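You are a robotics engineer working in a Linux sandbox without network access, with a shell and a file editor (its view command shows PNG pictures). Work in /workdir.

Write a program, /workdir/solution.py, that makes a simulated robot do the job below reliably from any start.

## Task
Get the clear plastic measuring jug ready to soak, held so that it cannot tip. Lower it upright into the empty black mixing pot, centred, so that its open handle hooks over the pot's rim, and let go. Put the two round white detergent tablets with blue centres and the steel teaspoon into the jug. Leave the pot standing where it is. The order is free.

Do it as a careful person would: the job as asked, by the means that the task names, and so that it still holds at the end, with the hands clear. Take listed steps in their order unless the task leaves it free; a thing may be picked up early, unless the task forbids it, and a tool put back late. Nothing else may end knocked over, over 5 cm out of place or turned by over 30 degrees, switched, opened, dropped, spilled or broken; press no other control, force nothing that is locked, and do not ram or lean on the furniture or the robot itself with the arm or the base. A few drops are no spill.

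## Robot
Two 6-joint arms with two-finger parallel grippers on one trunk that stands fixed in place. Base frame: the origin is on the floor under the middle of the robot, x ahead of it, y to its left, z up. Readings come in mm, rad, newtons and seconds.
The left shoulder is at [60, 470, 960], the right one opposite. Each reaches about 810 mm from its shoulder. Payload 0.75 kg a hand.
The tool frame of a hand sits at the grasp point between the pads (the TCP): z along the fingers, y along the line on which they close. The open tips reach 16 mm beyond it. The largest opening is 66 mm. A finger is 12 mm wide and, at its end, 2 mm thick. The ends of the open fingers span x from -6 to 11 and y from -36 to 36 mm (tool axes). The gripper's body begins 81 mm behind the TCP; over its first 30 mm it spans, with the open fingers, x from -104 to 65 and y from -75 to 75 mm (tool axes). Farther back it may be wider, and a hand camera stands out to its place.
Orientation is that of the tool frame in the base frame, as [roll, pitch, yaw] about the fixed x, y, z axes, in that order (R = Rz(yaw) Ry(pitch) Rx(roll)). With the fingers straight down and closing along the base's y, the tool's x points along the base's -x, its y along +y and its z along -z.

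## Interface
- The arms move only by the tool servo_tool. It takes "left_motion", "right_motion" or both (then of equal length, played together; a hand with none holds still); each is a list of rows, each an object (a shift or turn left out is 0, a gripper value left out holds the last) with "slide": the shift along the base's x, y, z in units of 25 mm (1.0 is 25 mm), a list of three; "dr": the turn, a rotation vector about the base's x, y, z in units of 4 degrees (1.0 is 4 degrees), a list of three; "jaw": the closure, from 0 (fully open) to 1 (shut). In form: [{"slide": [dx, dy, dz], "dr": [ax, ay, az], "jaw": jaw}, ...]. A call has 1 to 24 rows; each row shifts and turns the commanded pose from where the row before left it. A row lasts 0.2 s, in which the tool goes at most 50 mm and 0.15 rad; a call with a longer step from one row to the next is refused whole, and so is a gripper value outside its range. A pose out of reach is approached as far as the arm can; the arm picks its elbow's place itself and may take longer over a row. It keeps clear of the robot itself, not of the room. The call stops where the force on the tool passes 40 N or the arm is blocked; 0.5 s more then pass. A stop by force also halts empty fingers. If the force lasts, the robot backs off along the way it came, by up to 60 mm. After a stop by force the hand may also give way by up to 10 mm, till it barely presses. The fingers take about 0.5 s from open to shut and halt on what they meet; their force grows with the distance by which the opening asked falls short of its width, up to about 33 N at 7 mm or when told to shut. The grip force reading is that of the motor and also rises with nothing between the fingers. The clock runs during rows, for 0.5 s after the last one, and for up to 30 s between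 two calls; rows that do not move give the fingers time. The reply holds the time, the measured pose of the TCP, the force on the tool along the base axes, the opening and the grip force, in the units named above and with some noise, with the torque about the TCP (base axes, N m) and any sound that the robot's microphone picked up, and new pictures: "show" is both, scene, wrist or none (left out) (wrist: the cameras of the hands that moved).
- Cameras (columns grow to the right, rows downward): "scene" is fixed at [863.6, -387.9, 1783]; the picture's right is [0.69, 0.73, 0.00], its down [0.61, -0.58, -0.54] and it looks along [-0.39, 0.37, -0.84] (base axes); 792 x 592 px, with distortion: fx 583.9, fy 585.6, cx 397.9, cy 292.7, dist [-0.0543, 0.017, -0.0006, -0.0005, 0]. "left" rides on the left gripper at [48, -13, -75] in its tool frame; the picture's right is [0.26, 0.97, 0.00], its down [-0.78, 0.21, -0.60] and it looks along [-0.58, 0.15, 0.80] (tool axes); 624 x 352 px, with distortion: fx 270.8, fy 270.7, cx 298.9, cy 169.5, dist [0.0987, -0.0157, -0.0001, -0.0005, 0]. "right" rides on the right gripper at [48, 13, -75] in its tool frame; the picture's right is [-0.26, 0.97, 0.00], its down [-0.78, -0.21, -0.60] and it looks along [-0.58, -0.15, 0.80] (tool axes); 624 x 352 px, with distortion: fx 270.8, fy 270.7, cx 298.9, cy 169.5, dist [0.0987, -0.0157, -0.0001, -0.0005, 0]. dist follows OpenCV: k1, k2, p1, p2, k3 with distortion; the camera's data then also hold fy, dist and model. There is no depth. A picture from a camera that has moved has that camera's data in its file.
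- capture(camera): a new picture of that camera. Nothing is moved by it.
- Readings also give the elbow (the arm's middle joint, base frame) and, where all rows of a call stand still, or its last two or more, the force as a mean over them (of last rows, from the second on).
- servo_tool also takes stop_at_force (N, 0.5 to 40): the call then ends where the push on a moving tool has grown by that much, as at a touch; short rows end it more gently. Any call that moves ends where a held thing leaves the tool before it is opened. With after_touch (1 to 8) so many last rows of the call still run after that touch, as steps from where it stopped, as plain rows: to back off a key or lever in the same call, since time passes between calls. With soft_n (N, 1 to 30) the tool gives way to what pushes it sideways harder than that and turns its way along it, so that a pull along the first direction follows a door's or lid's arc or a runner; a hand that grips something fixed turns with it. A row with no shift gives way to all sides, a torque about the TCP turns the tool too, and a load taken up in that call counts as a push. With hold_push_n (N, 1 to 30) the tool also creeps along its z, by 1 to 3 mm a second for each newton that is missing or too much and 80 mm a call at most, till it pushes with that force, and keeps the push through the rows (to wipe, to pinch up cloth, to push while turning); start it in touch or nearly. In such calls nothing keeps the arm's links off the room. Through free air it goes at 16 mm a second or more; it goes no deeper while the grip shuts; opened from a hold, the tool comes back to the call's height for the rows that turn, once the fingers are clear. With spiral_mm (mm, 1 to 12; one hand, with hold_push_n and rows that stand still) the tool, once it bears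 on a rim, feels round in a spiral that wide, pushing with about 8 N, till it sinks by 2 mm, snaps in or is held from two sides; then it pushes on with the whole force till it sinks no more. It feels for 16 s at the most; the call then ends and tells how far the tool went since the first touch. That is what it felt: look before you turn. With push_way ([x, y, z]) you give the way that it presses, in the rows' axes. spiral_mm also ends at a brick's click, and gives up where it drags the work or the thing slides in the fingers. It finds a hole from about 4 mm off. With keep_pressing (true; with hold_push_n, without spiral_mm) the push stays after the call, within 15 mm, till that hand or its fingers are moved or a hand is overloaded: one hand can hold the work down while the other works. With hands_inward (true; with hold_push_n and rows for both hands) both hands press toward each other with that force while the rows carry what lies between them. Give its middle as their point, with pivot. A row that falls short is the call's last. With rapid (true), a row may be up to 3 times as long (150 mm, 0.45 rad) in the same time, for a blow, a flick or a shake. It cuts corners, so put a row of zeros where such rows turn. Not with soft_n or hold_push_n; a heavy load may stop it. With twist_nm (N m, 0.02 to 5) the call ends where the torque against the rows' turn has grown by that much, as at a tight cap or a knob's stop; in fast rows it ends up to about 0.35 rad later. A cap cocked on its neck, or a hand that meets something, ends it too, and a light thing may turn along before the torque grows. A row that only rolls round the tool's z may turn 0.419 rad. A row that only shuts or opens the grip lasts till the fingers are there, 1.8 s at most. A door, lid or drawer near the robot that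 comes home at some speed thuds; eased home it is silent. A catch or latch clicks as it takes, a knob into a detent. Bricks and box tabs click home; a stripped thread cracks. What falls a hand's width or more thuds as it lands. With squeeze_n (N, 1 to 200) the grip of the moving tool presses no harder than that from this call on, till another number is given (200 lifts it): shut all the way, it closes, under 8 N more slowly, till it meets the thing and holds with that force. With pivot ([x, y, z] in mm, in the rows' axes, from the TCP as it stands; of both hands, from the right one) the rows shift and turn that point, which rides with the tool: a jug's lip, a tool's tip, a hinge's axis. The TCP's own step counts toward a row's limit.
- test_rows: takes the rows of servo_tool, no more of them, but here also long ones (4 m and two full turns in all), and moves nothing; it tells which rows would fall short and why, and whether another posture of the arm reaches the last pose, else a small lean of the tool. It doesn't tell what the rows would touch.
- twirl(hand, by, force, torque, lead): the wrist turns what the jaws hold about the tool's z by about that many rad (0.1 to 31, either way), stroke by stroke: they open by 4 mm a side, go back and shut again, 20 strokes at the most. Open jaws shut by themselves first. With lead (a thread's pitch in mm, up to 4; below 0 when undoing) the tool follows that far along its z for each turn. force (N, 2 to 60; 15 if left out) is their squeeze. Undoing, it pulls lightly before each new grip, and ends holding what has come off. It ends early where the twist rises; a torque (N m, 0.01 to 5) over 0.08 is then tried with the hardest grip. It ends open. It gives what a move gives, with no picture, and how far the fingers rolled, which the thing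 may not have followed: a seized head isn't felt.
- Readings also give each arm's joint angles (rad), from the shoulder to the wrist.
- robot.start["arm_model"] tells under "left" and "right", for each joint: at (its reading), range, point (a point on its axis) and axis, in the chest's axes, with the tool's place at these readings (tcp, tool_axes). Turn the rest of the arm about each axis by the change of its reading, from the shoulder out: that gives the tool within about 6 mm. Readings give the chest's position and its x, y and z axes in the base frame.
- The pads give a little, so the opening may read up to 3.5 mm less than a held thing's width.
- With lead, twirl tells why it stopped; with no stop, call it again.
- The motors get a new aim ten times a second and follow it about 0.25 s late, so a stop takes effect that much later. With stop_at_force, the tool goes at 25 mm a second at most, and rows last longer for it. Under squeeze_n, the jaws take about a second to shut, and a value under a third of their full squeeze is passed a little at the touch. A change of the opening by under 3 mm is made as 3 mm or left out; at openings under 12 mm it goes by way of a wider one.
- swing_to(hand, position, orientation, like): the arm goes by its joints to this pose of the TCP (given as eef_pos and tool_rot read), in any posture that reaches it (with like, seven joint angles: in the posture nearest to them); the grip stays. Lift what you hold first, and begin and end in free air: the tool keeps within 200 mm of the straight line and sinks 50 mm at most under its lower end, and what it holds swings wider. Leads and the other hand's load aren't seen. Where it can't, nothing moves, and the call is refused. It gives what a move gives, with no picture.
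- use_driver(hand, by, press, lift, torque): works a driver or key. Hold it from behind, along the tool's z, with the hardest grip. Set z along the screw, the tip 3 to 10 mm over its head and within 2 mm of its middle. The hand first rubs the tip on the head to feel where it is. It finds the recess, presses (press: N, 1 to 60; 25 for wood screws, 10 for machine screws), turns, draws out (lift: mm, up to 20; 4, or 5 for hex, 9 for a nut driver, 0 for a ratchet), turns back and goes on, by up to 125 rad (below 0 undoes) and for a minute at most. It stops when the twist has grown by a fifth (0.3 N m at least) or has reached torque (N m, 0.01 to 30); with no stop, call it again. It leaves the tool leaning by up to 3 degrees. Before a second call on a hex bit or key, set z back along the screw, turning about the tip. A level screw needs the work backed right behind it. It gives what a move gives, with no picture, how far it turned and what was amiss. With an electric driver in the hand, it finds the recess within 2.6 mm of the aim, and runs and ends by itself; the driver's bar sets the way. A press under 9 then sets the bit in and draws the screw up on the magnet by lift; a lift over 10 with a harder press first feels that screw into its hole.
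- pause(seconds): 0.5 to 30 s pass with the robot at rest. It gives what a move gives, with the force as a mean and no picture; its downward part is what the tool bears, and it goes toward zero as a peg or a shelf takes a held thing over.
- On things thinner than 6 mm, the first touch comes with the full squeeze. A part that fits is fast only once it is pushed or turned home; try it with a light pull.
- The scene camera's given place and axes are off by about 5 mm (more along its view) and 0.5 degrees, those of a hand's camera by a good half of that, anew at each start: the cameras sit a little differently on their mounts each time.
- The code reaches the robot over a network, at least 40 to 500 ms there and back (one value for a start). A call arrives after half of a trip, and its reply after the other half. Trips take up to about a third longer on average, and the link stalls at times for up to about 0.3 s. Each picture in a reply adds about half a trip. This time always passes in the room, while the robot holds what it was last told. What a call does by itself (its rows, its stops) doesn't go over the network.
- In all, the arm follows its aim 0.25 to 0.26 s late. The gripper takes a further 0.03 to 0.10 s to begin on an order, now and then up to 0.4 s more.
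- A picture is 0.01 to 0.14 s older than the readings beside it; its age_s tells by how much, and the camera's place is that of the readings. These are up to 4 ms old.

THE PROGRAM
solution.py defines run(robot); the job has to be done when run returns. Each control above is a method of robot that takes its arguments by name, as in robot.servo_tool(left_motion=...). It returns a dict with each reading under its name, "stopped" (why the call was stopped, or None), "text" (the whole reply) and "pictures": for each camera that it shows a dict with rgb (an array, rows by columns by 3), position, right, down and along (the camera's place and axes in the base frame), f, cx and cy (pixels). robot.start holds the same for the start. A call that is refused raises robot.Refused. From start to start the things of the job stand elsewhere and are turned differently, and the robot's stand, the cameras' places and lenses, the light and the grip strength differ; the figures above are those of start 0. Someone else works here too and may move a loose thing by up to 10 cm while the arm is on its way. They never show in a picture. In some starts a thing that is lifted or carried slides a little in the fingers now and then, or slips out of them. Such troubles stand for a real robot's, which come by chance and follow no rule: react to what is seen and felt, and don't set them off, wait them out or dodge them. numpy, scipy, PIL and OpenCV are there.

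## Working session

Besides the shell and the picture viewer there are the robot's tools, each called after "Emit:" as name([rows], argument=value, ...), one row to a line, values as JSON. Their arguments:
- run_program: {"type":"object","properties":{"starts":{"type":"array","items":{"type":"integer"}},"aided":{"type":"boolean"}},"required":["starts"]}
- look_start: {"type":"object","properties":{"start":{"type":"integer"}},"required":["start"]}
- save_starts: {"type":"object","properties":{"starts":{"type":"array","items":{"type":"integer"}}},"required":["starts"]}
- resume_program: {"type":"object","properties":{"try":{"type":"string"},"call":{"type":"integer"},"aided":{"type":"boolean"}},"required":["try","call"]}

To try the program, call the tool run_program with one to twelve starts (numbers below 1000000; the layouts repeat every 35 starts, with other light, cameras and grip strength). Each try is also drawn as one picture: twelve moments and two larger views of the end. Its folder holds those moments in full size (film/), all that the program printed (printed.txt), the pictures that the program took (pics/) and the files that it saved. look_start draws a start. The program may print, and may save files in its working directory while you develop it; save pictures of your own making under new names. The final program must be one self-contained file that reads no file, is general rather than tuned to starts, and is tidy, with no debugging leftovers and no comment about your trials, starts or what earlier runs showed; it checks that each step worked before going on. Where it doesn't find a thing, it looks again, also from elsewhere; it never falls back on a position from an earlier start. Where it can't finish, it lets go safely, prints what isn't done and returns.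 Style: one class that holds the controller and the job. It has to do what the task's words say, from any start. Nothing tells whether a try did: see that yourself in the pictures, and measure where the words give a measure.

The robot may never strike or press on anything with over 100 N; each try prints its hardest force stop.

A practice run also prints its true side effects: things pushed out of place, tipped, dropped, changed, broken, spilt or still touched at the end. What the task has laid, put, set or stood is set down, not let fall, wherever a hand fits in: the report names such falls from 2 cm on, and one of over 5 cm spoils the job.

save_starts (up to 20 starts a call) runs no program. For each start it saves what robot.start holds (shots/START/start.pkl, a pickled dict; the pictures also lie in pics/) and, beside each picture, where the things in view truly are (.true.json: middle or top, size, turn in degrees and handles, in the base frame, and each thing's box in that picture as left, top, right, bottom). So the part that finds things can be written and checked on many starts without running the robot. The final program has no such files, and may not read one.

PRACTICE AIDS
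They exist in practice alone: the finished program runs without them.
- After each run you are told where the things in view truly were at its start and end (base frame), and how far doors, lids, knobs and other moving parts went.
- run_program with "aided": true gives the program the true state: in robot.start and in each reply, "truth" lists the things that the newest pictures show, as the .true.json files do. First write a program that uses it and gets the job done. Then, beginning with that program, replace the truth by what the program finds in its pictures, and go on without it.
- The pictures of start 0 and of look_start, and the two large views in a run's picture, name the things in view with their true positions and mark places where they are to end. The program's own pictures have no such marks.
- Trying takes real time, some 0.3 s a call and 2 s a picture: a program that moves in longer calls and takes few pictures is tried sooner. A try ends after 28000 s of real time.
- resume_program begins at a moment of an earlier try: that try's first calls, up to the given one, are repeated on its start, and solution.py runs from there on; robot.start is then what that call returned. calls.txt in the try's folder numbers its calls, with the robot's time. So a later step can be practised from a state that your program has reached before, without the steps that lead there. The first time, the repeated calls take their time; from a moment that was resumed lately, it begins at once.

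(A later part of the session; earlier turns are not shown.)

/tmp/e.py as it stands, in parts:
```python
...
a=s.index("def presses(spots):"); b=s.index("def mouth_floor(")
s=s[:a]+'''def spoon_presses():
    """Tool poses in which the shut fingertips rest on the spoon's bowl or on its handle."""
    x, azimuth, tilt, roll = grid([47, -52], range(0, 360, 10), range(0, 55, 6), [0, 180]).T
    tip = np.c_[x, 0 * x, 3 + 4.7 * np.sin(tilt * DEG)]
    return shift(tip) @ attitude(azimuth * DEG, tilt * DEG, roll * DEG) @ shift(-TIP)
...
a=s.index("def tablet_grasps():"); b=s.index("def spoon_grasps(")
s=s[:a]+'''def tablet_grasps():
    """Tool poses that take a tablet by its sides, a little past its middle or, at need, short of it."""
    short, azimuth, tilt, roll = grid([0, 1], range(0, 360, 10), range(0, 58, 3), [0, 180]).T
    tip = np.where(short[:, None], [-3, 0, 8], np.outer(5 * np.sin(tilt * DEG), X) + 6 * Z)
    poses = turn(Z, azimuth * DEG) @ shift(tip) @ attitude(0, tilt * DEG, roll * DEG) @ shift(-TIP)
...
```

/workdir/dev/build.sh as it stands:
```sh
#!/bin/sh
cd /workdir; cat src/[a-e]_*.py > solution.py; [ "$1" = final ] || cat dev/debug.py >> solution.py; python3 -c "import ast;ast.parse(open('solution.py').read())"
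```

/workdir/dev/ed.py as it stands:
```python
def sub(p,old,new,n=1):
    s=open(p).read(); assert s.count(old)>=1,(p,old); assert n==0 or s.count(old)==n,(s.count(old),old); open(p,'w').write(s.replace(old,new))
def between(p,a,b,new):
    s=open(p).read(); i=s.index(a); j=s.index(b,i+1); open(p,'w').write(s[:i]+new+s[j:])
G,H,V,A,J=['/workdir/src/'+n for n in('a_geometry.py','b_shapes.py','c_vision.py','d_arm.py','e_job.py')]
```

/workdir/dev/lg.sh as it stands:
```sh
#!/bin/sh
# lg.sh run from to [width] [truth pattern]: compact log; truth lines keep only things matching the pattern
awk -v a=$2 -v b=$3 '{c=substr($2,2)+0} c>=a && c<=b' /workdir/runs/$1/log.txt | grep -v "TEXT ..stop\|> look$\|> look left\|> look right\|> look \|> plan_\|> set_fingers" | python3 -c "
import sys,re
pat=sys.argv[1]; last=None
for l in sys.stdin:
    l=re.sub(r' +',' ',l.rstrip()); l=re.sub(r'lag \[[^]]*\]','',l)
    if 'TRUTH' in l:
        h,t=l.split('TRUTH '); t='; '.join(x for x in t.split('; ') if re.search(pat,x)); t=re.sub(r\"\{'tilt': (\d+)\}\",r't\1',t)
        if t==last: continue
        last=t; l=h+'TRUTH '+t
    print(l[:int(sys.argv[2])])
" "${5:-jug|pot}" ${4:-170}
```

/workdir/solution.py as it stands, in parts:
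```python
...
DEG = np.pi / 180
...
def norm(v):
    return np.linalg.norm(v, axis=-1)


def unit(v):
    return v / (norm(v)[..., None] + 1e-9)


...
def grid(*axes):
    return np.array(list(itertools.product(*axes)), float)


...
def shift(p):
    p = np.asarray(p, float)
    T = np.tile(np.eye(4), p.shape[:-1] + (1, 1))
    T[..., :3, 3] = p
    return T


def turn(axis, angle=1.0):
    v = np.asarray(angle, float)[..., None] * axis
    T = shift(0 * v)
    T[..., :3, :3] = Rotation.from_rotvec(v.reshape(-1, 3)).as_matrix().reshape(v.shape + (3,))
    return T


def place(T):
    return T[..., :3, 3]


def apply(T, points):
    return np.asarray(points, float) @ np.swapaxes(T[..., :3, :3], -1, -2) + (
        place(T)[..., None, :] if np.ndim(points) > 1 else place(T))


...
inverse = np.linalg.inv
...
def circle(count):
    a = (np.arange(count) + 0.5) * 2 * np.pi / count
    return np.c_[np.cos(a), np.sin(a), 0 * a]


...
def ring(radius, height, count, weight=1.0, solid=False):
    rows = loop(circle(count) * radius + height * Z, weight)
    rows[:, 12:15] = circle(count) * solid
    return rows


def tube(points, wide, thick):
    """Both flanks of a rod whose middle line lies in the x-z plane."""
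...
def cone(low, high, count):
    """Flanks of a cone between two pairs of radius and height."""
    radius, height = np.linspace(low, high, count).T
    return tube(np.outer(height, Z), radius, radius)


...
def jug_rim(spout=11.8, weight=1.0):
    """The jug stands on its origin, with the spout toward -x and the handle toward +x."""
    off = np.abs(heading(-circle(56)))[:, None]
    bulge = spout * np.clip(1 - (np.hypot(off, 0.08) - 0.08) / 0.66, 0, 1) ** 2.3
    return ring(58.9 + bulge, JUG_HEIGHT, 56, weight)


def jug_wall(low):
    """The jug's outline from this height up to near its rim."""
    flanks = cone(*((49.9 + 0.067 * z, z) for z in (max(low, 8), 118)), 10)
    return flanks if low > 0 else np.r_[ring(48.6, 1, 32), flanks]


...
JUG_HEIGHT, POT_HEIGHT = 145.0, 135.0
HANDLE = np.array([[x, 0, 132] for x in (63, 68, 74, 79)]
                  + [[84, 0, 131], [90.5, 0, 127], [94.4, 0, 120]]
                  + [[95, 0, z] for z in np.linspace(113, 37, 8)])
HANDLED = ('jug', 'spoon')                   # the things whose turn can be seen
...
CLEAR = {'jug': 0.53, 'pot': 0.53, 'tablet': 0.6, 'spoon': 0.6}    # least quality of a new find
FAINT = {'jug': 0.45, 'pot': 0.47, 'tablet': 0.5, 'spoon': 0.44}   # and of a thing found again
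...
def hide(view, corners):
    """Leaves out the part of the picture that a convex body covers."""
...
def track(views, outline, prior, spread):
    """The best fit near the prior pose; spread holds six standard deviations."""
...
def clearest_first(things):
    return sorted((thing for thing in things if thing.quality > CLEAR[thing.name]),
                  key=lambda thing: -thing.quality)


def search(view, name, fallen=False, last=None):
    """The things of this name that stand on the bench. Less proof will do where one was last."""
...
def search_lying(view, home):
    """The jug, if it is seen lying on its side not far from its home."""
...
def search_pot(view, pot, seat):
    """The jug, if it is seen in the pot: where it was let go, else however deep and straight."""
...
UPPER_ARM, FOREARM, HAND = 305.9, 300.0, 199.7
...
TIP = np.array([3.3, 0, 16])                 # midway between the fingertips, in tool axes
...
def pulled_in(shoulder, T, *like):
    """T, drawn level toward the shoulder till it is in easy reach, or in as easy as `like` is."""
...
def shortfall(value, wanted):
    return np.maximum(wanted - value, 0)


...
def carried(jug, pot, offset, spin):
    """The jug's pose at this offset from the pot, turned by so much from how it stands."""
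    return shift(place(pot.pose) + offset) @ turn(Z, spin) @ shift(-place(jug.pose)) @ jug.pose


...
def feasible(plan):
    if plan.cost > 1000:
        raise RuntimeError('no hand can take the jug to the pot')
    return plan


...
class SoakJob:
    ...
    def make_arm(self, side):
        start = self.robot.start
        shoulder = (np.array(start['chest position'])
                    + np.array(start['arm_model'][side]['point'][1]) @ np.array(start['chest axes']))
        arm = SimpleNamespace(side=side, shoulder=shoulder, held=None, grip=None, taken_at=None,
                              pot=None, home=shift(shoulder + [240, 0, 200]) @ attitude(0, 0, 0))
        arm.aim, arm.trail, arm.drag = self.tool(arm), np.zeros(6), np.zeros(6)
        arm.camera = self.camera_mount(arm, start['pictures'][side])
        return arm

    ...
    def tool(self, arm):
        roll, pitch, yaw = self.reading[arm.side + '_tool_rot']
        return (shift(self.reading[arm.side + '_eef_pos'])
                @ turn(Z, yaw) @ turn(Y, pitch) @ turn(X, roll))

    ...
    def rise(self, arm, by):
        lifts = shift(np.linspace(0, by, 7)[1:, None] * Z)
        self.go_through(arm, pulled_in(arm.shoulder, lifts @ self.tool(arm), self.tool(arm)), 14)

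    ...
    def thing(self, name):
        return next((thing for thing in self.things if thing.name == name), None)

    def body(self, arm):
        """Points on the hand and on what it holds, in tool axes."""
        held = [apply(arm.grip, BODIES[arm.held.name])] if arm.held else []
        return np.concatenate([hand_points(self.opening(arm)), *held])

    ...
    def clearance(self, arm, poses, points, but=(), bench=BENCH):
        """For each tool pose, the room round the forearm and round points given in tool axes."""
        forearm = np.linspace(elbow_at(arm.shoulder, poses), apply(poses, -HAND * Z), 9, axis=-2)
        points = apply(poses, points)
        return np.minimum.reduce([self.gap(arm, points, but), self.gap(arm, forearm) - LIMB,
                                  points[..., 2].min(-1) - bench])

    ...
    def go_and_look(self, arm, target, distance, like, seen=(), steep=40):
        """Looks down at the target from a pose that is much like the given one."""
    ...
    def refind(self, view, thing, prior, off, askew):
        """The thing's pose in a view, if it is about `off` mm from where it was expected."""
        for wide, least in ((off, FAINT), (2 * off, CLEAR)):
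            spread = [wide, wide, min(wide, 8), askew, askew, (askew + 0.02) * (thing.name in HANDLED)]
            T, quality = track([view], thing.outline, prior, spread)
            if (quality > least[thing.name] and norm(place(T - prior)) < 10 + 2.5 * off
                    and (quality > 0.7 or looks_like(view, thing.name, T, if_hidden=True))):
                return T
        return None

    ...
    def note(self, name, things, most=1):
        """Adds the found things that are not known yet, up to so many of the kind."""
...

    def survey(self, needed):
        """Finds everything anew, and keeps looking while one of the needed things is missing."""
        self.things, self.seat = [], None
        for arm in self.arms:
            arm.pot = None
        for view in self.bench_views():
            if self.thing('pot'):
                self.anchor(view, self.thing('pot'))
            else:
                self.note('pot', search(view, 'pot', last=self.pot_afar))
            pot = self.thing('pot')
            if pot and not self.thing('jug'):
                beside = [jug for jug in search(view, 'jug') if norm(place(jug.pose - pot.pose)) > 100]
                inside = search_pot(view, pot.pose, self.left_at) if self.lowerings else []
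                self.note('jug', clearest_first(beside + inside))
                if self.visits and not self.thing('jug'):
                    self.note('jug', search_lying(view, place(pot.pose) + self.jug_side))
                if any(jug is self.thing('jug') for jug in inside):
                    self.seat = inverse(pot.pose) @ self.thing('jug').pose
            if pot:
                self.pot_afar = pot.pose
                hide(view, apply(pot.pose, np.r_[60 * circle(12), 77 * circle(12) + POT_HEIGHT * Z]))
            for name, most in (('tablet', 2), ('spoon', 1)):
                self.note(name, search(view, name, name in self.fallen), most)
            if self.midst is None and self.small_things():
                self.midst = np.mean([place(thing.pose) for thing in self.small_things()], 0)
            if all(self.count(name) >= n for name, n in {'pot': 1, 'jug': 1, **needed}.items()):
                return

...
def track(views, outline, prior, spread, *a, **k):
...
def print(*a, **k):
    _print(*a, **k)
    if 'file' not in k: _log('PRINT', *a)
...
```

Emit:
resume_program(try="032_start215", call=184, aided=true)

```text
start 215: the program ran to its end; ended at 459 s after 117 calls; force stops 0; side effects: none; picture: runs/043_start215/film.png
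truly, at the start (base frame, mm): measuring jug middle [524.0, 85.0, 932.0], turned 51.0 degrees; mixing pot middle [416.0, -116.0, 927.0], turned 48.0 degrees; detergent tablet middle [643.0, -163.0, 868.0], turned 45.0 degrees; detergent tablet middle [514.0, -238.0, 868.0], turned 103.0 degrees; teaspoon middle [731.0, -242.0, 867.0], turned -91.0 degrees
truly, at the end (base frame, mm): measuring jug middle [431.0, -105.0, 963.0], turned 37.0 degrees; mixing pot middle [416.0, -116.0, 927.0], turned 49.0 degrees; detergent tablet middle [400.0, -94.0, 915.0], turned -37.0 degrees; detergent tablet middle [406.0, -132.0, 915.0], turned -86.0 degrees; teaspoon middle [418.0, -106.0, 947.0], turned 27.0 degrees
truly, parts that move: front right carcass screw slides from -1 (shut) to 23 (open) mm: 0 at the start, 0 to 0 on the way, 0 at the end; back right carcass screw slides from -1 (shut) to 23 (open) mm: 0 at the start, 0 to 0 on the way, 0 at the end; vice jaw slides from -2 (shut) to 55 (open) mm: -2 at the start, -2 to -2 on the way, -2 at the end; vice handle turns from 0 (shut) to 4900 (open) degrees: 0 at the start, 0 to 0 on the way, 0 at the end; sealant gun rod slides from -1 (shut) to 70 (open) mm: -0 at the start, -0 to -0 on the way, -0 at the end; sealant gun trigger slides from 0 (shut) to 20 (open) mm: -0 at the start, -0 to -0 on the way, -0 at the end
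Trouble: stopped in row 6 (right hand): the held thing left the tool; the commanded pose is now the measured one
Done: the jug stands in the pot, with both tablets and the teaspoon in it.
```

```bash
cd /workdir && sh dev/lg.sh 043_start215 0 200 170 spoon | grep -v "> glide\|> travel\|> rise\|track o\|track pot\|track tablet\| tablet \[\|seat \| at \[" | head -80
```

```text
 307.5 c4 > survey {}
 307.5 c5 TRUTH teaspoon [ 598. -125. 868.] yaw -46.0 t176
 307.5 c5 pot [420.0 -125.3 858.8 | 0.0 0.0 -0.0]
 307.5 c5 jug [423.0 -126.2 890.2 | -1.2 0.6 36.6]
 307.5 c5 spoon [600.0 -136.0 859.7 | 0.0 0.0 -47.7]
 307.5 c5 > look_into_jug right
 307.5 c5 > go_and_look right 200 [297.5 -469.2 1174.4 | 179.9 1.9 -179.7]
 314.5 c6 width 65.7 grip 0.0
 317.7 c8 > go_and_look right 220 [605.2 -256.7 880.8 | -180.0 15.0 -160.0]
 319.4 c9 width 65.7 grip 0.1
 330.8 c16 width 65.7 grip 0.0
 336.2 c20 width 38.9 grip 16.3
 338.2 c22 > put_in_jug right
 338.2 c22 > look_at_load right
 343.0 c24 > look_at_load right
 350.5 c30 > let_go right
 351.7 c31 width 46.8 grip 0.1
 353.7 c32 > look_into_jug right
 353.7 c32 > go_and_look right 200 [428.3 -109.7 1087.5 | -179.8 18.2 -135.7]
 355.8 c33 width 65.8 grip 0.0
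 360.2 c35 > pick_up right spoon [-16.3 -2.7 16.5 | 151.5 -17.7 -170.6]
 360.2 c35 > size_up right spoon [-16.3 -2.7 16.5 | 151.5 -17.7 -170.6]
 360.2 c35 > go_and_look right 220 [582.2 -119.9 875.8 | 151.5 -17.7 141.7]
 362.1 c36 width 65.8 grip 0.0
 365.0 c38 > close_in right spoon spoon [-16.3 -2.7 16.5 | 151.5 -17.7 -170.6] 60 32.595435963320426
 371.2 c43 width 25.8 grip 0.0
 373.0 c45 > feel_down right [583.0 -113.0 874.7 | 151.0 -16.3 142.6] 8.631923997916374 -10 6
 380.4 c54 width 12.8 grip 0.0
 380.4 c55 TRUTH teaspoon [ 600. -123. 868.] yaw -50.0 t176
 380.4 c55 > feel_down right [583.0 -113.0 874.7 | 151.0 -16.3 142.6] 5 -10 6
 385.4 c62 TRUTH teaspoon [ 600. -123. 868.] yaw -49.0 t176
 385.4 c62 > grip right spoon [-16.3 -2.7 16.5 | 151.5 -17.7 -170.6]
 386.6 c63 width 1.6 grip 33.0
 386.6 c64 TRUTH teaspoon [ 604. -120. 872.] yaw -37.0 t121
 386.6 c65 STOPPED stopped in row 6 (right hand): the held thing left the tool; the commanded pose is now the measured one
 389.0 c65 PRINT Trouble: stopped in row 6 (right hand): the held thing left the tool; the commanded pose is now the measured one
 389.0 c65 > make_safe
 389.0 c65 > let_go right
 390.6 c66 width 15.0 grip 0.1
 396.7 c68 > survey {}
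 396.7 c69 TRUTH teaspoon [ 593. -130. 868.] yaw -29.0 t176
 396.7 c69 pot [420.1 -125.4 858.9 | 0.0 0.0 -0.0]
 396.7 c69 jug [422.4 -126.6 889.9 | -1.1 1.0 36.7]
 396.7 c69 spoon [596.5 -140.6 859.4 | 0.0 0.0 -29.4]
 396.7 c69 > look_into_jug right
 396.7 c69 > go_and_look right 200 [300.2 -470.6 1173.8 | 178.7 1.4 179.9]
 401.1 c70 width 66.0 grip 0.0
 404.3 c72 > pick_up right spoon [-17.5 -3.3 16.9 | 149.6 -8.6 -175.0]
 404.3 c72 > size_up right spoon [-17.5 -3.3 16.9 | 149.6 -8.6 -175.0]
 404.3 c72 > go_and_look right 220 [574.4 -129.6 875.5 | 149.6 -8.6 155.6]
 405.9 c73 width 66.0 grip 0.1
 408.5 c75 > close_in right spoon spoon [-17.5 -3.6 16.7 | 146.6 -8.4 -174.5] 60 35.4922137107872
 414.6 c80 width 25.9 grip 0.1
 416.6 c83 > feel_down right [581.4 -124.7 870.1 | 147.1 -9.2 156.2] 9.357112280120216 -10 6
 423.0 c91 width 13.0 grip 0.2
 423.0 c92 TRUTH teaspoon [ 596. -126. 868.] yaw -36.0 t176
 423.0 c92 > feel_down right [581.4 -124.7 870.1 | 147.1 -9.2 156.2] 5 -10 6
 429.3 c100 > grip right spoon [-17.5 -3.6 16.7 | 146.6 -8.4 -174.5]
 430.7 c101 width 1.8 grip 32.7
 430.7 c102 TRUTH teaspoon [ 598. -121. 871.] yaw -20.0 t126
 432.6 c103 > put_in_jug right
 432.6 c103 > look_at_load right
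 432.6 c104 TRUTH teaspoon [ 592. -144. 903.] yaw -20.0 t125
 438.6 c105 > look_at_load right
 438.6 c106 TRUTH teaspoon [ 419. -108. 1117.] yaw 32.0 t83
 438.6 c107 TRUTH teaspoon [ 418. -108. 1117.] yaw 32.0 t83
 445.1 c110 > let_go right
 445.1 c111 TEXT ['heard: thud']
 447.0 c111 width 16.8 grip 0.1
 448.6 c112 > look_into_jug right
 448.6 c112 > go_and_look right 200 [409.6 -115.1 1080.6 | -179.8 47.7 -165.7]
 450.1 c113 width 65.7 grip 0.1
 454.6 c115 TRUTH teaspoon [ 418. -106. 947.] yaw 27.0 t90
 454.6 c115 > survey {}
 459.0 c117 pot [420.1 -125.3 858.9 | 0.0 0.0 -0.0]
 459.0 c117 jug [422.4 -126.7 889.5 | -1.2 1.1 36.9]
 459.0 c117 PRINT Done: the jug stands in the pot, with both tablets and the teaspoon in it.
 459.0 c117 end; cpu 24.187086078
```

```bash
cd /workdir && cat src/c_vision.py; awk 'length>100' src/*.py | wc -l; awk 'length>104' src/*.py | wc -l; python3 -m pyflakes --version 2>&1 | head -1; python3 -m pycodestyle --version 2>&1 | head -1
```

```text
# ---------------------------------------------------------------- pictures

DIRECTIONS = 12
CLEAR = {'jug': 0.53, 'pot': 0.53, 'tablet': 0.6, 'spoon': 0.6}    # least quality of a new find
FAINT = {'jug': 0.45, 'pot': 0.47, 'tablet': 0.5, 'spoon': 0.44}   # and of a thing found again


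def make_view(picture):
    """A picture with its camera; `free` marks the pixels that may be used."""
    u, _, vt = np.linalg.svd(np.array([picture[k] for k in ('right', 'down', 'along')], float).T)
    rgb = np.asarray(picture['rgb'])
    light = np.log(rgb.astype(np.float32) + 40)
    free = np.zeros(rgb.shape[:2], np.uint8)
    free[4:-4, 4:-4] = 1
    return SimpleNamespace(
        eye=np.array(picture['position'], float), axes=u @ vt, free=free, bright=rgb.max(2) > 90,
        focal=np.array([picture['f'], picture.get('fy', picture['f'])], float),
        centre=np.array([picture['cx'], picture['cy']], float),
        radial=np.array(picture.get('dist', np.zeros(5)), float)[[0, 1, 4]],
        tones=np.dstack([light @ np.float32([0.3, 0.5, 0.2]), light[..., 2] - light[..., 0]]))


def find_edges(view):
    """Adds maps of how much each pixel is a step or a line, one map for each direction."""
    y, x = np.mgrid[-8:9, -8:9]
    energy = []
    for a in np.arange(DIRECTIONS) * np.pi / DIRECTIONS:
        along, across = x * np.cos(a) + y * np.sin(a), y * np.cos(a) - x * np.sin(a)
        bell = np.exp(-0.5 * (along / 2.8) ** 2 - 0.5 * (across / 1.1) ** 2)
        step, line = bell * across, bell * (across ** 2 - np.average(across ** 2, weights=bell))
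        energy.append(sum(cv2.filter2D(view.tones, -1, np.float32(k / np.linalg.norm(k))) ** 2
                          for k in (step, line)))
    energy = np.array(energy)
    lit = (view.free > 0) & view.bright
    plain = lit if lit.sum() > 2000 else view.free > 0
    grain = np.percentile(energy[:, plain][:, ::7], 30, axis=(0, 1))
    energy = energy @ np.float32(1 / (grain + 1e-6))
    view.edges = energy / (cv2.dilate(energy.max(0), np.ones((5, 5), np.uint8)) + 40) * view.free
    usual = cv2.blur(view.edges.mean(0), (11, 11))
    view.contrast = np.array([cv2.GaussianBlur(e, (0, 0), 1) - usual for e in view.edges]) * view.free
    return view


def project(view, points):
    x, y, depth = np.moveaxis((points - view.eye) @ view.axes, -1, 0)
    depth = np.maximum(depth, 1.0)
    r = np.minimum((x * x + y * y) / (depth * depth), 2.5)
    k1, k2, k3 = view.radial
    scale = (1 + r * (k1 + r * (k2 + r * k3))) / depth
    return np.stack([x * scale, y * scale], -1) * view.focal + view.centre


def pixels(view, uv):
    """Row and column of the nearest pixels."""
    rows, columns = view.free.shape
    return (np.clip(uv[..., 1] + 0.5, 0, rows - 1).astype(int),
            np.clip(uv[..., 0] + 0.5, 0, columns - 1).astype(int))


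def hide(view, corners):
    """Leaves out the part of the picture that a convex body covers."""
    share = np.linspace(0, 1, 8)[:, None, None, None]
    points = (corners[:, None] * share + corners * (1 - share)).reshape(-1, 3)
    points = points[(points - view.eye) @ view.axes[:, 2] > 8]
    if len(points):
        hull = cv2.convexHull(np.int32(np.clip(project(view, points), -9000, 9000)))
        cv2.fillConvexPoly(view.free, hull, 0)
        cv2.polylines(view.free, [hull], True, 0, 11)


def trace(view, outline, T):
    """The outline as the view sees it at T: points, normals in the picture, maps and weights."""
    middle, way, wide, thick, facing, weight = np.split(outline, [3, 6, 9, 12, 15], axis=1)
    eye = apply(inverse(T), view.eye)
    points = middle
    for _ in range(3):
        side = np.cross(way, unit(points - eye))
        a, b = dot(wide, side), dot(thick, side)
        points = middle + (wide * a + thick * b) / (np.hypot(a, b) + 1e-9)
    faces_us = dot(facing, unit(eye - points)) >= 0.1 * dot(facing, facing)
    crosswise = norm(np.cross(way, unit(eye - middle))) > np.where(norm(wide) > 20, 0.5, 0.3)
    run = unit(project(view, apply(T, points + way)) - project(view, apply(T, points)))
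    layer = np.rint(heading(run) * DIRECTIONS / np.pi).astype(int) % DIRECTIONS
    return apply(T, points), run[:, ::-1] * [-1, 1], layer, (weight * faces_us)[:, 0] * crosswise


def support(view, outline, T, nudges):
    """How well the picture's edges bear out the outline, for many poses near T."""
    points, _, layer, weight = trace(view, outline, T)
    moved = apply(nudged(shift(place(T)), nudges), points[weight > 0] - place(T))
    contrast = view.contrast[(layer[weight > 0], *pixels(view, project(view, moved)))]
    return contrast @ weight[weight > 0] / (weight.sum() + 1e-9)


def fit(views, outline, prior, spread, start):
    """Pulls an outline onto the edges. Gives its pose and the share of it that lies on edges."""
    T = start
    for reach in (2.5, 2, 2, 1.4, 1.4, 1, 1, 1, 1):
        stiffness = np.diag((spread + 1e-6) ** -2.0)
        pull = stiffness @ difference(prior, T)
        borne = seen = whole = 0.0
        for view in views:
            points, normal, layer, weight = trace(view, outline, T)
            uv = project(view, points)
            whole += weight.sum()
            weight = weight * view.free[pixels(view, uv)]
            seen += weight.sum()
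            steps = np.linspace(-3, 3, 13 + 2 * int(4 * reach)) * reach
            u, v = np.float32(uv[:, None] + steps[:, None] * normal[:, None]).transpose(2, 0, 1)
            rows, columns = view.free.shape
            strength = cv2.remap(view.edges.reshape(-1, columns), u,
                                 np.clip(v, 0, rows - 1) + np.float32(layer[:, None] * rows),
                                 cv2.INTER_LINEAR) ** 2 * np.exp(-0.5 * (steps / reach) ** 2)
            total = strength.sum(1) * (steps[1] - steps[0])
            weight = weight * total / (total + 0.25)
            borne += weight.sum()
            gap = strength @ steps / (strength.sum(1) + 1e-9)
            slope = np.hstack([10 * dot(project(view, points + 0.1 * e) - uv, normal)
                               for e in (X, Y, Z)])
            slope = np.c_[slope, np.cross(points - place(T), slope)]
            weighted = slope.T * weight / (2 * reach) ** 2
            stiffness, pull = stiffness + weighted @ slope, pull + 1.5 * weighted @ gap
        T = nudged(T, np.linalg.solve(stiffness, pull))
    return T, borne / max(seen, 0.35 * whole, 1e-9)


def track(views, outline, prior, spread):
    """The best fit near the prior pose; spread holds six standard deviations."""
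    spread = np.array(spread, float)
    middle = shift(outline[:, :3].mean(0))
    outline = np.c_[outline[:, :3] - place(middle), outline[:, 3:]]
    prior = prior @ middle
    draw = np.random.default_rng(0).normal
    nudges = draw(size=(5000, 6)) * spread
    for narrowing in (0.35, 0.15, 0.07, 0.03):
        merit = np.mean([support(view, outline, prior, nudges) for view in views], 0)
        merit -= 0.002 * norm(nudges / (spread + 1e-9)) ** 2
        best = nudges[np.argsort(-merit)[:40]]
        nudges = np.r_[best, np.repeat(best, 40, 0) + draw(size=(1600, 6)) * spread * narrowing]
    T, quality = max((fit(views, outline, prior, spread, nudged(prior, d))
                      for d in best[[0, 8, 30]]), key=lambda result: result[1])
    return T @ inverse(middle), quality


def peaks(score, count, apart):
    """Indices of the highest local maxima of a map."""
    top = np.argwhere(score == cv2.dilate(score, np.ones((apart, apart), np.uint8)))
    return top[np.argsort(-score[tuple(top.T)])[:count]]


def tall_spots(view, outline, area=WORKSPACE):
    """Likely poses on the bench for a tall round thing."""
    step, tile = 4, 20
    xs, ys = (np.arange(low, high, step * tile) + step * tile / 2 for low, high in area)
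    offsets = (np.arange(tile) - tile / 2) * step
    nudges = np.c_[grid(offsets, offsets), np.zeros((tile * tile, 4))]
    score = np.block([[support(view, outline, shift([x, y, BENCH]), nudges).reshape(tile, tile)
                       for y in ys] for x in xs])
    return [shift([*(np.min(area, 1) + step * index), BENCH]) for index in peaks(score, 4, 9)]


def flat_spots(view, name):
    """Likely poses for a tablet or the spoon, from small patches that stand out from the wood."""
    step = 2
    points = np.dstack(np.meshgrid(*(np.arange(low, high, step) for low, high in WORKSPACE),
                                   BENCH + (15 if name == 'tablet' else 7), indexing='ij'))
    where = pixels(view, project(view, points))
    free = view.free[where] > 0
    light, blue = np.moveaxis(cv2.GaussianBlur(view.tones, (0, 0), 0.7)[where], -1, 0)
    disc = cv2.getStructuringElement(cv2.MORPH_ELLIPSE, (29, 29))
    paler = cv2.morphologyEx(np.where(free, blue, blue.max()), cv2.MORPH_TOPHAT, disc) * free
    if name == 'tablet':
        return [shift([*points[i, j, :2], BENCH]) for i, j in peaks(cv2.GaussianBlur(paler, (0, 0), 5), 14, 11)]
    darker = cv2.morphologyEx(np.where(free, light, light.min()), cv2.MORPH_BLACKHAT, disc) * free
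    wood = blue - paler < np.percentile(blue[free], 10) + 0.13 if free.any() else free
    odd = np.clip(darker / 0.3 + paler / 0.15 - 0.2, 0, 1)
    bowl, handle = cv2.GaussianBlur(odd, (0, 0), 4), cv2.dilate(odd, np.ones((3, 3), np.uint8)) * wood
    spots = np.argwhere(bowl[::2, ::2] > 0.5) * 2
    turns = turn(Z, np.arange(0, 360, 4) * DEG)

    def mean(image, xs, ys):
        offsets = np.rint(apply(turns, grid(xs, ys, [0]))[..., :2] / step).astype(int) + 80
        padded = np.pad(image, 80)
        return sum(padded[spots[:, :1] + o[:, 0], spots[:, 1:] + o[:, 1]]
                   for o in offsets.swapaxes(0, 1)) / offsets.shape[1]

    along = np.arange(-110, -30, 12)
    merit = (np.minimum(mean(handle, along, [0]), mean(odd, [-12, 0, 12], [-7, 0, 7]))
             - mean(odd, along, [-14, 14]) - 0.3 * mean(odd, [-128, 33], [0]))
    score, yaw = np.zeros_like(odd), np.zeros(odd.shape, int)
    score[tuple(spots.T)], yaw[tuple(spots.T)] = merit.max(1), merit.argmax(1)
    return [shift([*points[i, j, :2], BENCH]) @ turns[yaw[i, j]] @ shift(-47 * X)
            for i, j in peaks(score, 4, 15) if score[i, j] > 0.25]


def looks_like(view, name, T, if_hidden=False):
    """Whether the colours at T suit the thing: white for a tablet, shiny grey for the spoon."""
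    def tones(points):
        where = pixels(view, project(view, apply(T, points)))
        return view.tones[where][view.free[where] > 0]

    c = circle(16)
    if name == 'tablet':
        inner, outer = tones(np.r_[12 * c, 15 * c] + 15 * Z), tones(34 * c)
    elif name == 'spoon':
        inner = tones(np.r_[c * [8, 5, 0], c * [16, 10, 0]] + [47, 0, 8])
        outer = tones(c * [90, 30, 0])
    else:
        return True
    if len(inner) < 12 or len(outer) < 3:
        return if_hidden
    paler = np.median(inner[:, 1]) - np.percentile(outer[:, 1], 25)
    if name == 'tablet':
        return paler > 0.12 and np.median(inner[:, 0]) > np.median(outer[:, 0]) + 0.05
    return 0.03 < paler < 0.28 and np.ptp(inner[:, 0]) > 0.35


def found(name, outline, T, quality):
    return SimpleNamespace(name=name, outline=outline, pose=T, quality=quality)


def clearest_first(things):
    return sorted((thing for thing in things if thing.quality > CLEAR[thing.name]),
                  key=lambda thing: -thing.quality)


def search(view, name, fallen=False, last=None):
    """The things of this name that stand on the bench. Less proof will do where one was last."""
    outlines = [OUTLINES[name], UPTURNED[name]] if fallen else [OUTLINES[name]]
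    if name in ('jug', 'pot'):
        spots = tall_spots(view, ROUND_JUG if name == 'jug' else OUTLINES[name])
    else:
        spots = flat_spots(view, name)
    yaws = {'jug': np.arange(0, 360, 6), 'spoon': np.arange(-6, 7, 2)}.get(name, np.zeros(1)) * DEG
    shifts = np.arange(-16, 17, 2) if fallen else np.arange(-8, 9, 2)
    nudges = grid(shifts, shifts, *[[0]] * 4)
    spread = np.array([6, 6, 4, 0.01, 0.01, 0.03 * (name in HANDLED)])
    things = []
    for spot, outline in itertools.product(spots, outlines):
        poses = spot @ turn(Z, yaws)
        merit = np.array([support(view, outline, T, nudges) for T in poses])
        i, j = np.unravel_index(merit.argmax(), merit.shape)
        start = nudged(poses[i], nudges[j])
        T, quality = fit([view], outline, start, spread, start)
        quality += 0.08 * (last is not None and norm(place(T - last)) < 35)
        quality -= 0.1 * (outline is PLAIN_TABLET)
        if looks_like(view, name, T):
            things.append(found(name, outline, levelled(T), quality))
    return clearest_first(things)


def search_lying(view, home):
    """The jug, if it is seen lying on its side not far from its home."""
    area = home[:2, None] + [-320, 320]
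    poses = [spot @ R @ side for R in turn(Z, np.arange(0, 360, 9) * DEG)
             for spot in tall_spots(view, moved(ROUND_JUG, R @ LYING[0]), area)[:2]
             for side in LYING]
    nudges = grid(*[np.arange(-6, 7, 2)] * 2, *[[0]] * 4)
    poses.sort(key=lambda T: -support(view, LYING_JUG, T, nudges).max())
    fits = [track([view], LYING_JUG, T, [7, 7, 3, 0.02, 0.02, 0.07]) for T in poses[:6]]
    return clearest_first(found('jug', LYING_JUG, T, quality - 0.02) for T, quality in fits)


def search_pot(view, pot, seat):
    """The jug, if it is seen in the pot: where it was let go, else however deep and straight."""
    points, _, _, weight = trace(view, pot_outline(16), pot)
    drawn = np.zeros_like(view.free)
    drawn[pixels(view, project(view, points[weight > 0]))] = 1
    free = view.free * (1 - cv2.dilate(drawn, np.ones((4, 4), np.uint8)))
    view = SimpleNamespace(**{**vars(view), 'free': free, 'contrast': view.contrast * free})
    if seat is not None:
        outline = jug_outside(place(seat)[2])
        quality = track([view], outline, pot @ seat, [2, 2, 2, 0.01, 0.01, 0.03])[1]
        if quality > FAINT['jug']:
            return [found('jug', outline, pot @ seat, 1.0)]
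    nudges = np.c_[grid(*[np.arange(-9, 10, 3)] * 3), np.zeros((343, 3))]
    things = []
    for height, askew in ((27, 0.03), (30, 0.1), (55, 0.12), (85, 0.12)):
        outline = jug_outside(height)
        poses = pot @ turn(Z, np.arange(0, 360, 6) * DEG) @ shift([4, 0, height])
        likeliest = max(poses, key=lambda T: support(view, outline, T, nudges).max())
        T, quality = track([view], outline, likeliest, [5, 5, 8, askew, askew, 0.06])
        base = place(inverse(pot) @ T)
        if norm(base[:2]) < 22 and base[2] > 14:
            things.append(found('jug', outline, T, quality - askew / 2))
    return clearest_first(things)
30
5
python3.13: No module named pyflakes
python3.13: No module named pycodestyle
```

```bash
cd /workdir && cp -r src /tmp/src_043 && awk 'length>100 {print FILENAME":"FNR": "$0}' src/*.py
```

```text
src/b_shapes.py:64:                  ring(60.6, 0, 18 * density, solid=True), cone((61.8, 10), (74.5, 115), 5 * density)]
src/b_shapes.py:111: LYING_JUG = np.r_[jug_rim(weight=0.35), ring(48.6, 1, 32, 0.6), tube(HANDLE, 10.4, 4.8), jug_wall(8)]
src/c_vision.py:42:     view.contrast = np.array([cv2.GaussianBlur(e, (0, 0), 1) - usual for e in view.edges]) * view.free
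src/c_vision.py:175:         return [shift([*points[i, j, :2], BENCH]) for i, j in peaks(cv2.GaussianBlur(paler, (0, 0), 5), 14, 11)]
src/c_vision.py:179:     bowl, handle = cv2.GaussianBlur(odd, (0, 0), 4), cv2.dilate(odd, np.ones((3, 3), np.uint8)) * wood
src/d_arm.py:8: STRAIGHT = 0.85                              # with the elbow bent less, friction reads as a high force
src/d_arm.py:39:     return elbow, wrist @ turn(Z, q[..., 3]) @ turn(Y, q[..., 4]) @ turn(Z, q[..., 5]) @ shift(HAND * Z)
src/d_arm.py:115:         return zip(apply(thing.pose, [[0, 0, 40], [0, 0, 105], [85, 0, 85]]), (66, 72, 55), (58, 62, 25))
src/d_arm.py:147:     """Tool poses that take a tablet by its sides, a little past its middle or, at need, short of it."""
src/e_job.py:45:     """A step that fails raises RuntimeError; the job then makes things safe, looks and tries anew."""
src/e_job.py:70:                     + np.array(start['arm_model'][side]['point'][1]) @ np.array(start['chest axes']))
src/e_job.py:211:         poses = pulled_in(arm.shoulder, lifts @ shift(line - place(poses @ arm.grip)) @ poses, *ends)
src/e_job.py:323:         azimuth, tilt, roll = grid(range(-75, 76, 15), range(-24, 73, 8), range(-150, 181, 30)).T * DEG
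src/e_job.py:348:             spread = [wide, wide, min(wide, 8), askew, askew, (askew + 0.02) * (thing.name in HANDLED)]
src/e_job.py:402:                 beside = [jug for jug in search(view, 'jug') if norm(place(jug.pose - pot.pose)) > 100]
src/e_job.py:411:                 hide(view, apply(pot.pose, np.r_[60 * circle(12), 77 * circle(12) + POT_HEIGHT * Z]))
src/e_job.py:429:         if thing.outline is UPTURNED['spoon']:       # its neck lies on the bench, its bowl is a dome
src/e_job.py:457:         around = [thing, self.thing('pot')] if self.seat is not None and thing.name == 'jug' else [thing]
src/e_job.py:518:                 self.rise(arm, 20 + 2 * shortfall(self.clearance(arm, self.tool(arm), self.body(arm)), 10))
src/e_job.py:560:         taken, goal = jug.pose @ inverse(grip), carried(jug, self.thing('pot'), plan.offset, plan.spin)
src/e_job.py:577:         """The plan by which an arm takes the jug to this offset from the pot and lowers it there."""
src/e_job.py:589:         costs += 1.5 * (apply(grasps, TIP)[:, 2] - 120) + 120 * shortfall(-grasps[:, 2, 2], 0.8) ** 1.5
src/e_job.py:602:         """The easiest plan to take the jug to the pot, or to where the other hand can take it on."""
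src/e_job.py:628:         costs += (100 * np.abs(sights[:, 2] + 0.6) + 30 * (unit(sights[:, :2]) @ unit(to_scene[:2])) ** 2
src/e_job.py:671:         """Centres the jug at each of these heights in turn, then lowers it until the pot bears it."""
src/e_job.py:721:         """The easiest plan to stand the lying jug up by its rim, or else to turn it by its handle."""
src/e_job.py:770:         azimuth, tilt, roll = grid(range(-45, 46, 15), range(0, 86, 6), range(-160, 181, 20)).T * DEG
src/e_job.py:848:             if cant > 0.1:                   # the lower finger leaves the bench as the fingers close
src/e_job.py:880:         T, quality = track([view], thing.outline, self.tool(arm) @ arm.grip, [3, 3, 3, 0.1, 0.1, 0.1])
src/e_job.py:928:         """Deals with what is known to lie on the bench, the easy things first. False if it cannot."""
```

```bash
cd /workdir && cat > /tmp/tidy.py <<'EOF'
import sys; sys.path.insert(0,'dev')
from ed import *
sub(H, """                 ring(60.6, 0, 18 * density, solid=True), cone((61.8, 10), (74.5, 115), 5 * density)]""",
"""                 ring(60.6, 0, 18 * density, solid=True),
                 cone((61.8, 10), (74.5, 115), 5 * density)]""")
sub(H, """LYING_JUG = np.r_[jug_rim(weight=0.35), ring(48.6, 1, 32, 0.6), tube(HANDLE, 10.4, 4.8), jug_wall(8)]""",
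"""LYING_JUG = np.r_[jug_rim(weight=0.35), ring(48.6, 1, 32, 0.6), tube(HANDLE, 10.4, 4.8),
                  jug_wall(8)]""")
sub(V, """    view.contrast = np.array([cv2.GaussianBlur(e, (0, 0), 1) - usual for e in view.edges]) * view.free""",
"""    view.contrast = (np.array([blurred(e, 1) for e in view.edges]) - usual) * view.free""")
sub(V, """def find_edges(view):""", """def blurred(image, width):
    return cv2.GaussianBlur(image, (0, 0), width)


def find_edges(view):""")
sub(V, "cv2.GaussianBlur(view.tones, (0, 0), 0.7)", "blurred(view.tones, 0.7)")
sub(V, "cv2.GaussianBlur(paler, (0, 0), 5)", "blurred(paler, 5)")
sub(V, "cv2.GaussianBlur(odd, (0, 0), 4)", "blurred(odd, 4)")
sub(A, "# with the elbow bent less, friction reads as a high force", "# with less bend in the elbow, friction reads as force")
sub(A, """    return elbow, wrist @ turn(Z, q[..., 3]) @ turn(Y, q[..., 4]) @ turn(Z, q[..., 5]) @ shift(HAND * Z)""",
"""    hand = wrist @ turn(Z, q[..., 3]) @ turn(Y, q[..., 4]) @ turn(Z, q[..., 5])
    return elbow, hand @ shift(HAND * Z)""")
sub(A, """        return zip(apply(thing.pose, [[0, 0, 40], [0, 0, 105], [85, 0, 85]]), (66, 72, 55), (58, 62, 25))""",
"""        middles = apply(thing.pose, [[0, 0, 40], [0, 0, 105], [85, 0, 85]])
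        return zip(middles, (66, 72, 55), (58, 62, 25))""")
sub(A, "Tool poses that take a tablet by its sides, a little past its middle or, at need, short of it.",
       "Tool poses that take a tablet by its sides, just past its middle or else short of it.")
sub(J, '''    """A step that fails raises RuntimeError; the job then makes things safe, looks and tries anew."""''',
'''    """The controller and the job.

    A step that fails raises RuntimeError; the job then makes things safe, looks and tries anew.
    """''')
sub(J, """        shoulder = (np.array(start['chest position'])
                    + np.array(start['arm_model'][side]['point'][1]) @ np.array(start['chest axes']))""",
"""        on_chest = np.array(start['arm_model'][side]['point'][1])
        shoulder = np.array(start['chest position']) + on_chest @ np.array(start['chest axes'])""")
sub(J, """        poses = pulled_in(arm.shoulder, lifts @ shift(line - place(poses @ arm.grip)) @ poses, *ends)""",
"""        poses = lifts @ shift(line - place(poses @ arm.grip)) @ poses
        poses = pulled_in(arm.shoulder, poses, *ends)""")
sub(J, """        azimuth, tilt, roll = grid(range(-75, 76, 15), range(-24, 73, 8), range(-150, 181, 30)).T * DEG""",
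"""        azimuth, tilt, roll = grid(range(-75, 76, 15), range(-24, 73, 8),
                                   range(-150, 181, 30)).T * DEG""")
sub(J, """        for wide, least in ((off, FAINT), (2 * off, CLEAR)):
            spread = [wide, wide, min(wide, 8), askew, askew, (askew + 0.02) * (thing.name in HANDLED)]""",
"""        turned = (askew + 0.02) * (thing.name in HANDLED)
        for wide, least in ((off, FAINT), (2 * off, CLEAR)):
            spread = [wide, wide, min(wide, 8), askew, askew, turned]""")
sub(J, """                beside = [jug for jug in search(view, 'jug') if norm(place(jug.pose - pot.pose)) > 100]
                inside = search_pot(view, pot.pose, self.left_at) if self.lowerings else []
                self.note('jug', clearest_first(beside + inside))
                if self.visits and not self.thing('jug'):
                    self.note('jug', search_lying(view, place(pot.pose) + self.jug_side))
                if any(jug is self.thing('jug') for jug in inside):
                    self.seat = inverse(pot.pose) @ self.thing('jug').pose
            if pot:
                self.pot_afar = pot.pose
                hide(view, apply(pot.pose, np.r_[60 * circle(12), 77 * circle(12) + POT_HEIGHT * Z]))
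""", """                self.find_jug(view, pot)
            if pot:
                self.pot_afar = pot.pose
                rims = np.r_[60 * circle(12), 77 * circle(12) + POT_HEIGHT * Z]
                hide(view, apply(pot.pose, rims))
""")
sub(J, """    def survey(self, needed):""", """    def find_jug(self, view, pot):
        \"\"\"Notes the jug if the view shows it: on the bench, in the pot or on its side.\"\"\"
        beside = [jug for jug in search(view, 'jug') if norm(place(jug.pose - pot.pose)) > 100]
        inside = search_pot(view, pot.pose, self.left_at) if self.lowerings else []
        self.note('jug', clearest_first(beside + inside))
        if self.visits and not self.thing('jug'):
            self.note('jug', search_lying(view, place(pot.pose) + self.jug_side))
        if any(jug is self.thing('jug') for jug in inside):
            self.seat = inverse(pot.pose) @ self.thing('jug').pose

    def survey(self, needed):""")
sub(J, "       # its neck lies on the bench, its bowl is a dome", "       # its neck is low and its bowl is a dome")
sub(J, """        around = [thing, self.thing('pot')] if self.seat is not None and thing.name == 'jug' else [thing]
        view = self.go_and_look(arm, middle, 300 if thing.name == 'jug' else 220,
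                                thing.pose @ grasp, around)""",
"""        in_pot = thing.name == 'jug' and self.seat is not None
        view = self.go_and_look(arm, middle, 300 if thing.name == 'jug' else 220,
                                thing.pose @ grasp, [thing] + [self.thing('pot')] * in_pot)""")
sub(J, """                self.rise(arm, 20 + 2 * shortfall(self.clearance(arm, self.tool(arm), self.body(arm)), 10))""",
"""                room = self.clearance(arm, self.tool(arm), self.body(arm))
                self.rise(arm, 20 + 2 * shortfall(room, 10))""")
sub(J, """        taken, goal = jug.pose @ inverse(grip), carried(jug, self.thing('pot'), plan.offset, plan.spin)""",
"""        taken = jug.pose @ inverse(grip)
        goal = carried(jug, self.thing('pot'), plan.offset, plan.spin)""")
sub(J, "The plan by which an arm takes the jug to this offset from the pot and lowers it there.", "The plan by which an arm takes the jug to this offset from the pot and lowers it.")
sub(J, """        costs += 1.5 * (apply(grasps, TIP)[:, 2] - 120) + 120 * shortfall(-grasps[:, 2, 2], 0.8) ** 1.5""",
"""        costs += 1.5 * (apply(grasps, TIP)[:, 2] - 120)      # a deep, steep pinch holds best
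        costs += 120 * shortfall(-grasps[:, 2, 2], 0.8) ** 1.5""")
sub(J, "The easiest plan to take the jug to the pot, or to where the other hand can take it on.", "The easiest plan to take the jug to the pot, or to where the other hand takes it on.")
sub(J, """        costs += (100 * np.abs(sights[:, 2] + 0.6) + 30 * (unit(sights[:, :2]) @ unit(to_scene[:2])) ** 2
""", """        costs += (100 * np.abs(sights[:, 2] + 0.6)
                  + 30 * (unit(sights[:, :2]) @ unit(to_scene[:2])) ** 2
""")
sub(J, "Centres the jug at each of these heights in turn, then lowers it until the pot bears it.", "Centres the jug at each of these heights, then lowers it until the pot bears it.")
sub(J, "The easiest plan to stand the lying jug up by its rim, or else to turn it by its handle.", "The easiest plan to stand the lying jug up by its rim, or to turn it by its handle.")
sub(J, """        azimuth, tilt, roll = grid(range(-45, 46, 15), range(0, 86, 6), range(-160, 181, 20)).T * DEG""",
"""        azimuth, tilt, roll = grid(range(-45, 46, 15), range(0, 86, 6),
                                   range(-160, 181, 20)).T * DEG""")
sub(J, "# the lower finger leaves the bench as the fingers close", "# closing lifts the lower finger off the bench")
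sub(J, """        T, quality = track([view], thing.outline, self.tool(arm) @ arm.grip, [3, 3, 3, 0.1, 0.1, 0.1])""",
"""        T, quality = track([view], thing.outline, self.tool(arm) @ arm.grip, [3] * 3 + [0.1] * 3)""")
sub(J, "Deals with what is known to lie on the bench, the easy things first. False if it cannot.", "Deals with what lies on the bench, the easy things first. False if it cannot.")
sub(J, "'no hand can take the jug to the pot'", "'no hand can grasp the jug and take it where it has to go'")
EOF
python3 /tmp/tidy.py && awk 'length>100 {print FILENAME":"FNR": "$0}' src/*.py; sh dev/build.sh final && python3 - <<'EOF'
import ast,re
src=open('/workdir/solution.py').read()
tree=ast.parse(src)
names=[]
for n in ast.walk(tree):
    if isinstance(n,(ast.FunctionDef,)): names.append(n.name)
for n in tree.body:
    if isinstance(n,ast.Assign):
        for t in ast.walk(n.targets[0]):
            if isinstance(t,ast.Name): names.append(t.id)
print('unused:',[n for n in set(names) if len(re.findall(r'\b'+n+r'\b',src))<2])
# unused locals
for f in ast.walk(tree):
    if isinstance(f,ast.FunctionDef):
        st={x.id for x in ast.walk(f) if isinstance(x,ast.Name) and isinstance(x.ctx,ast.Store)}|{a.arg for a in f.args.args}
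        ld={x.id for x in ast.walk(f) if isinstance(x,ast.Name) and isinstance(x.ctx,ast.Load)}
        u=st-ld-{'_','self'}
        if u: print(f.name,u)
print(len(src.splitlines()))
EOF
```

```text
unused: ['__init__']
1686
```

```bash
cd /workdir && sh dev/build.sh && tail -4 solution.py
```

```text
    if 'file' not in k: _log('PRINT', *a)
def run(robot):
    SoakJob(_Spy(robot)).run()
    _log('end; cpu', _time.process_time())
```

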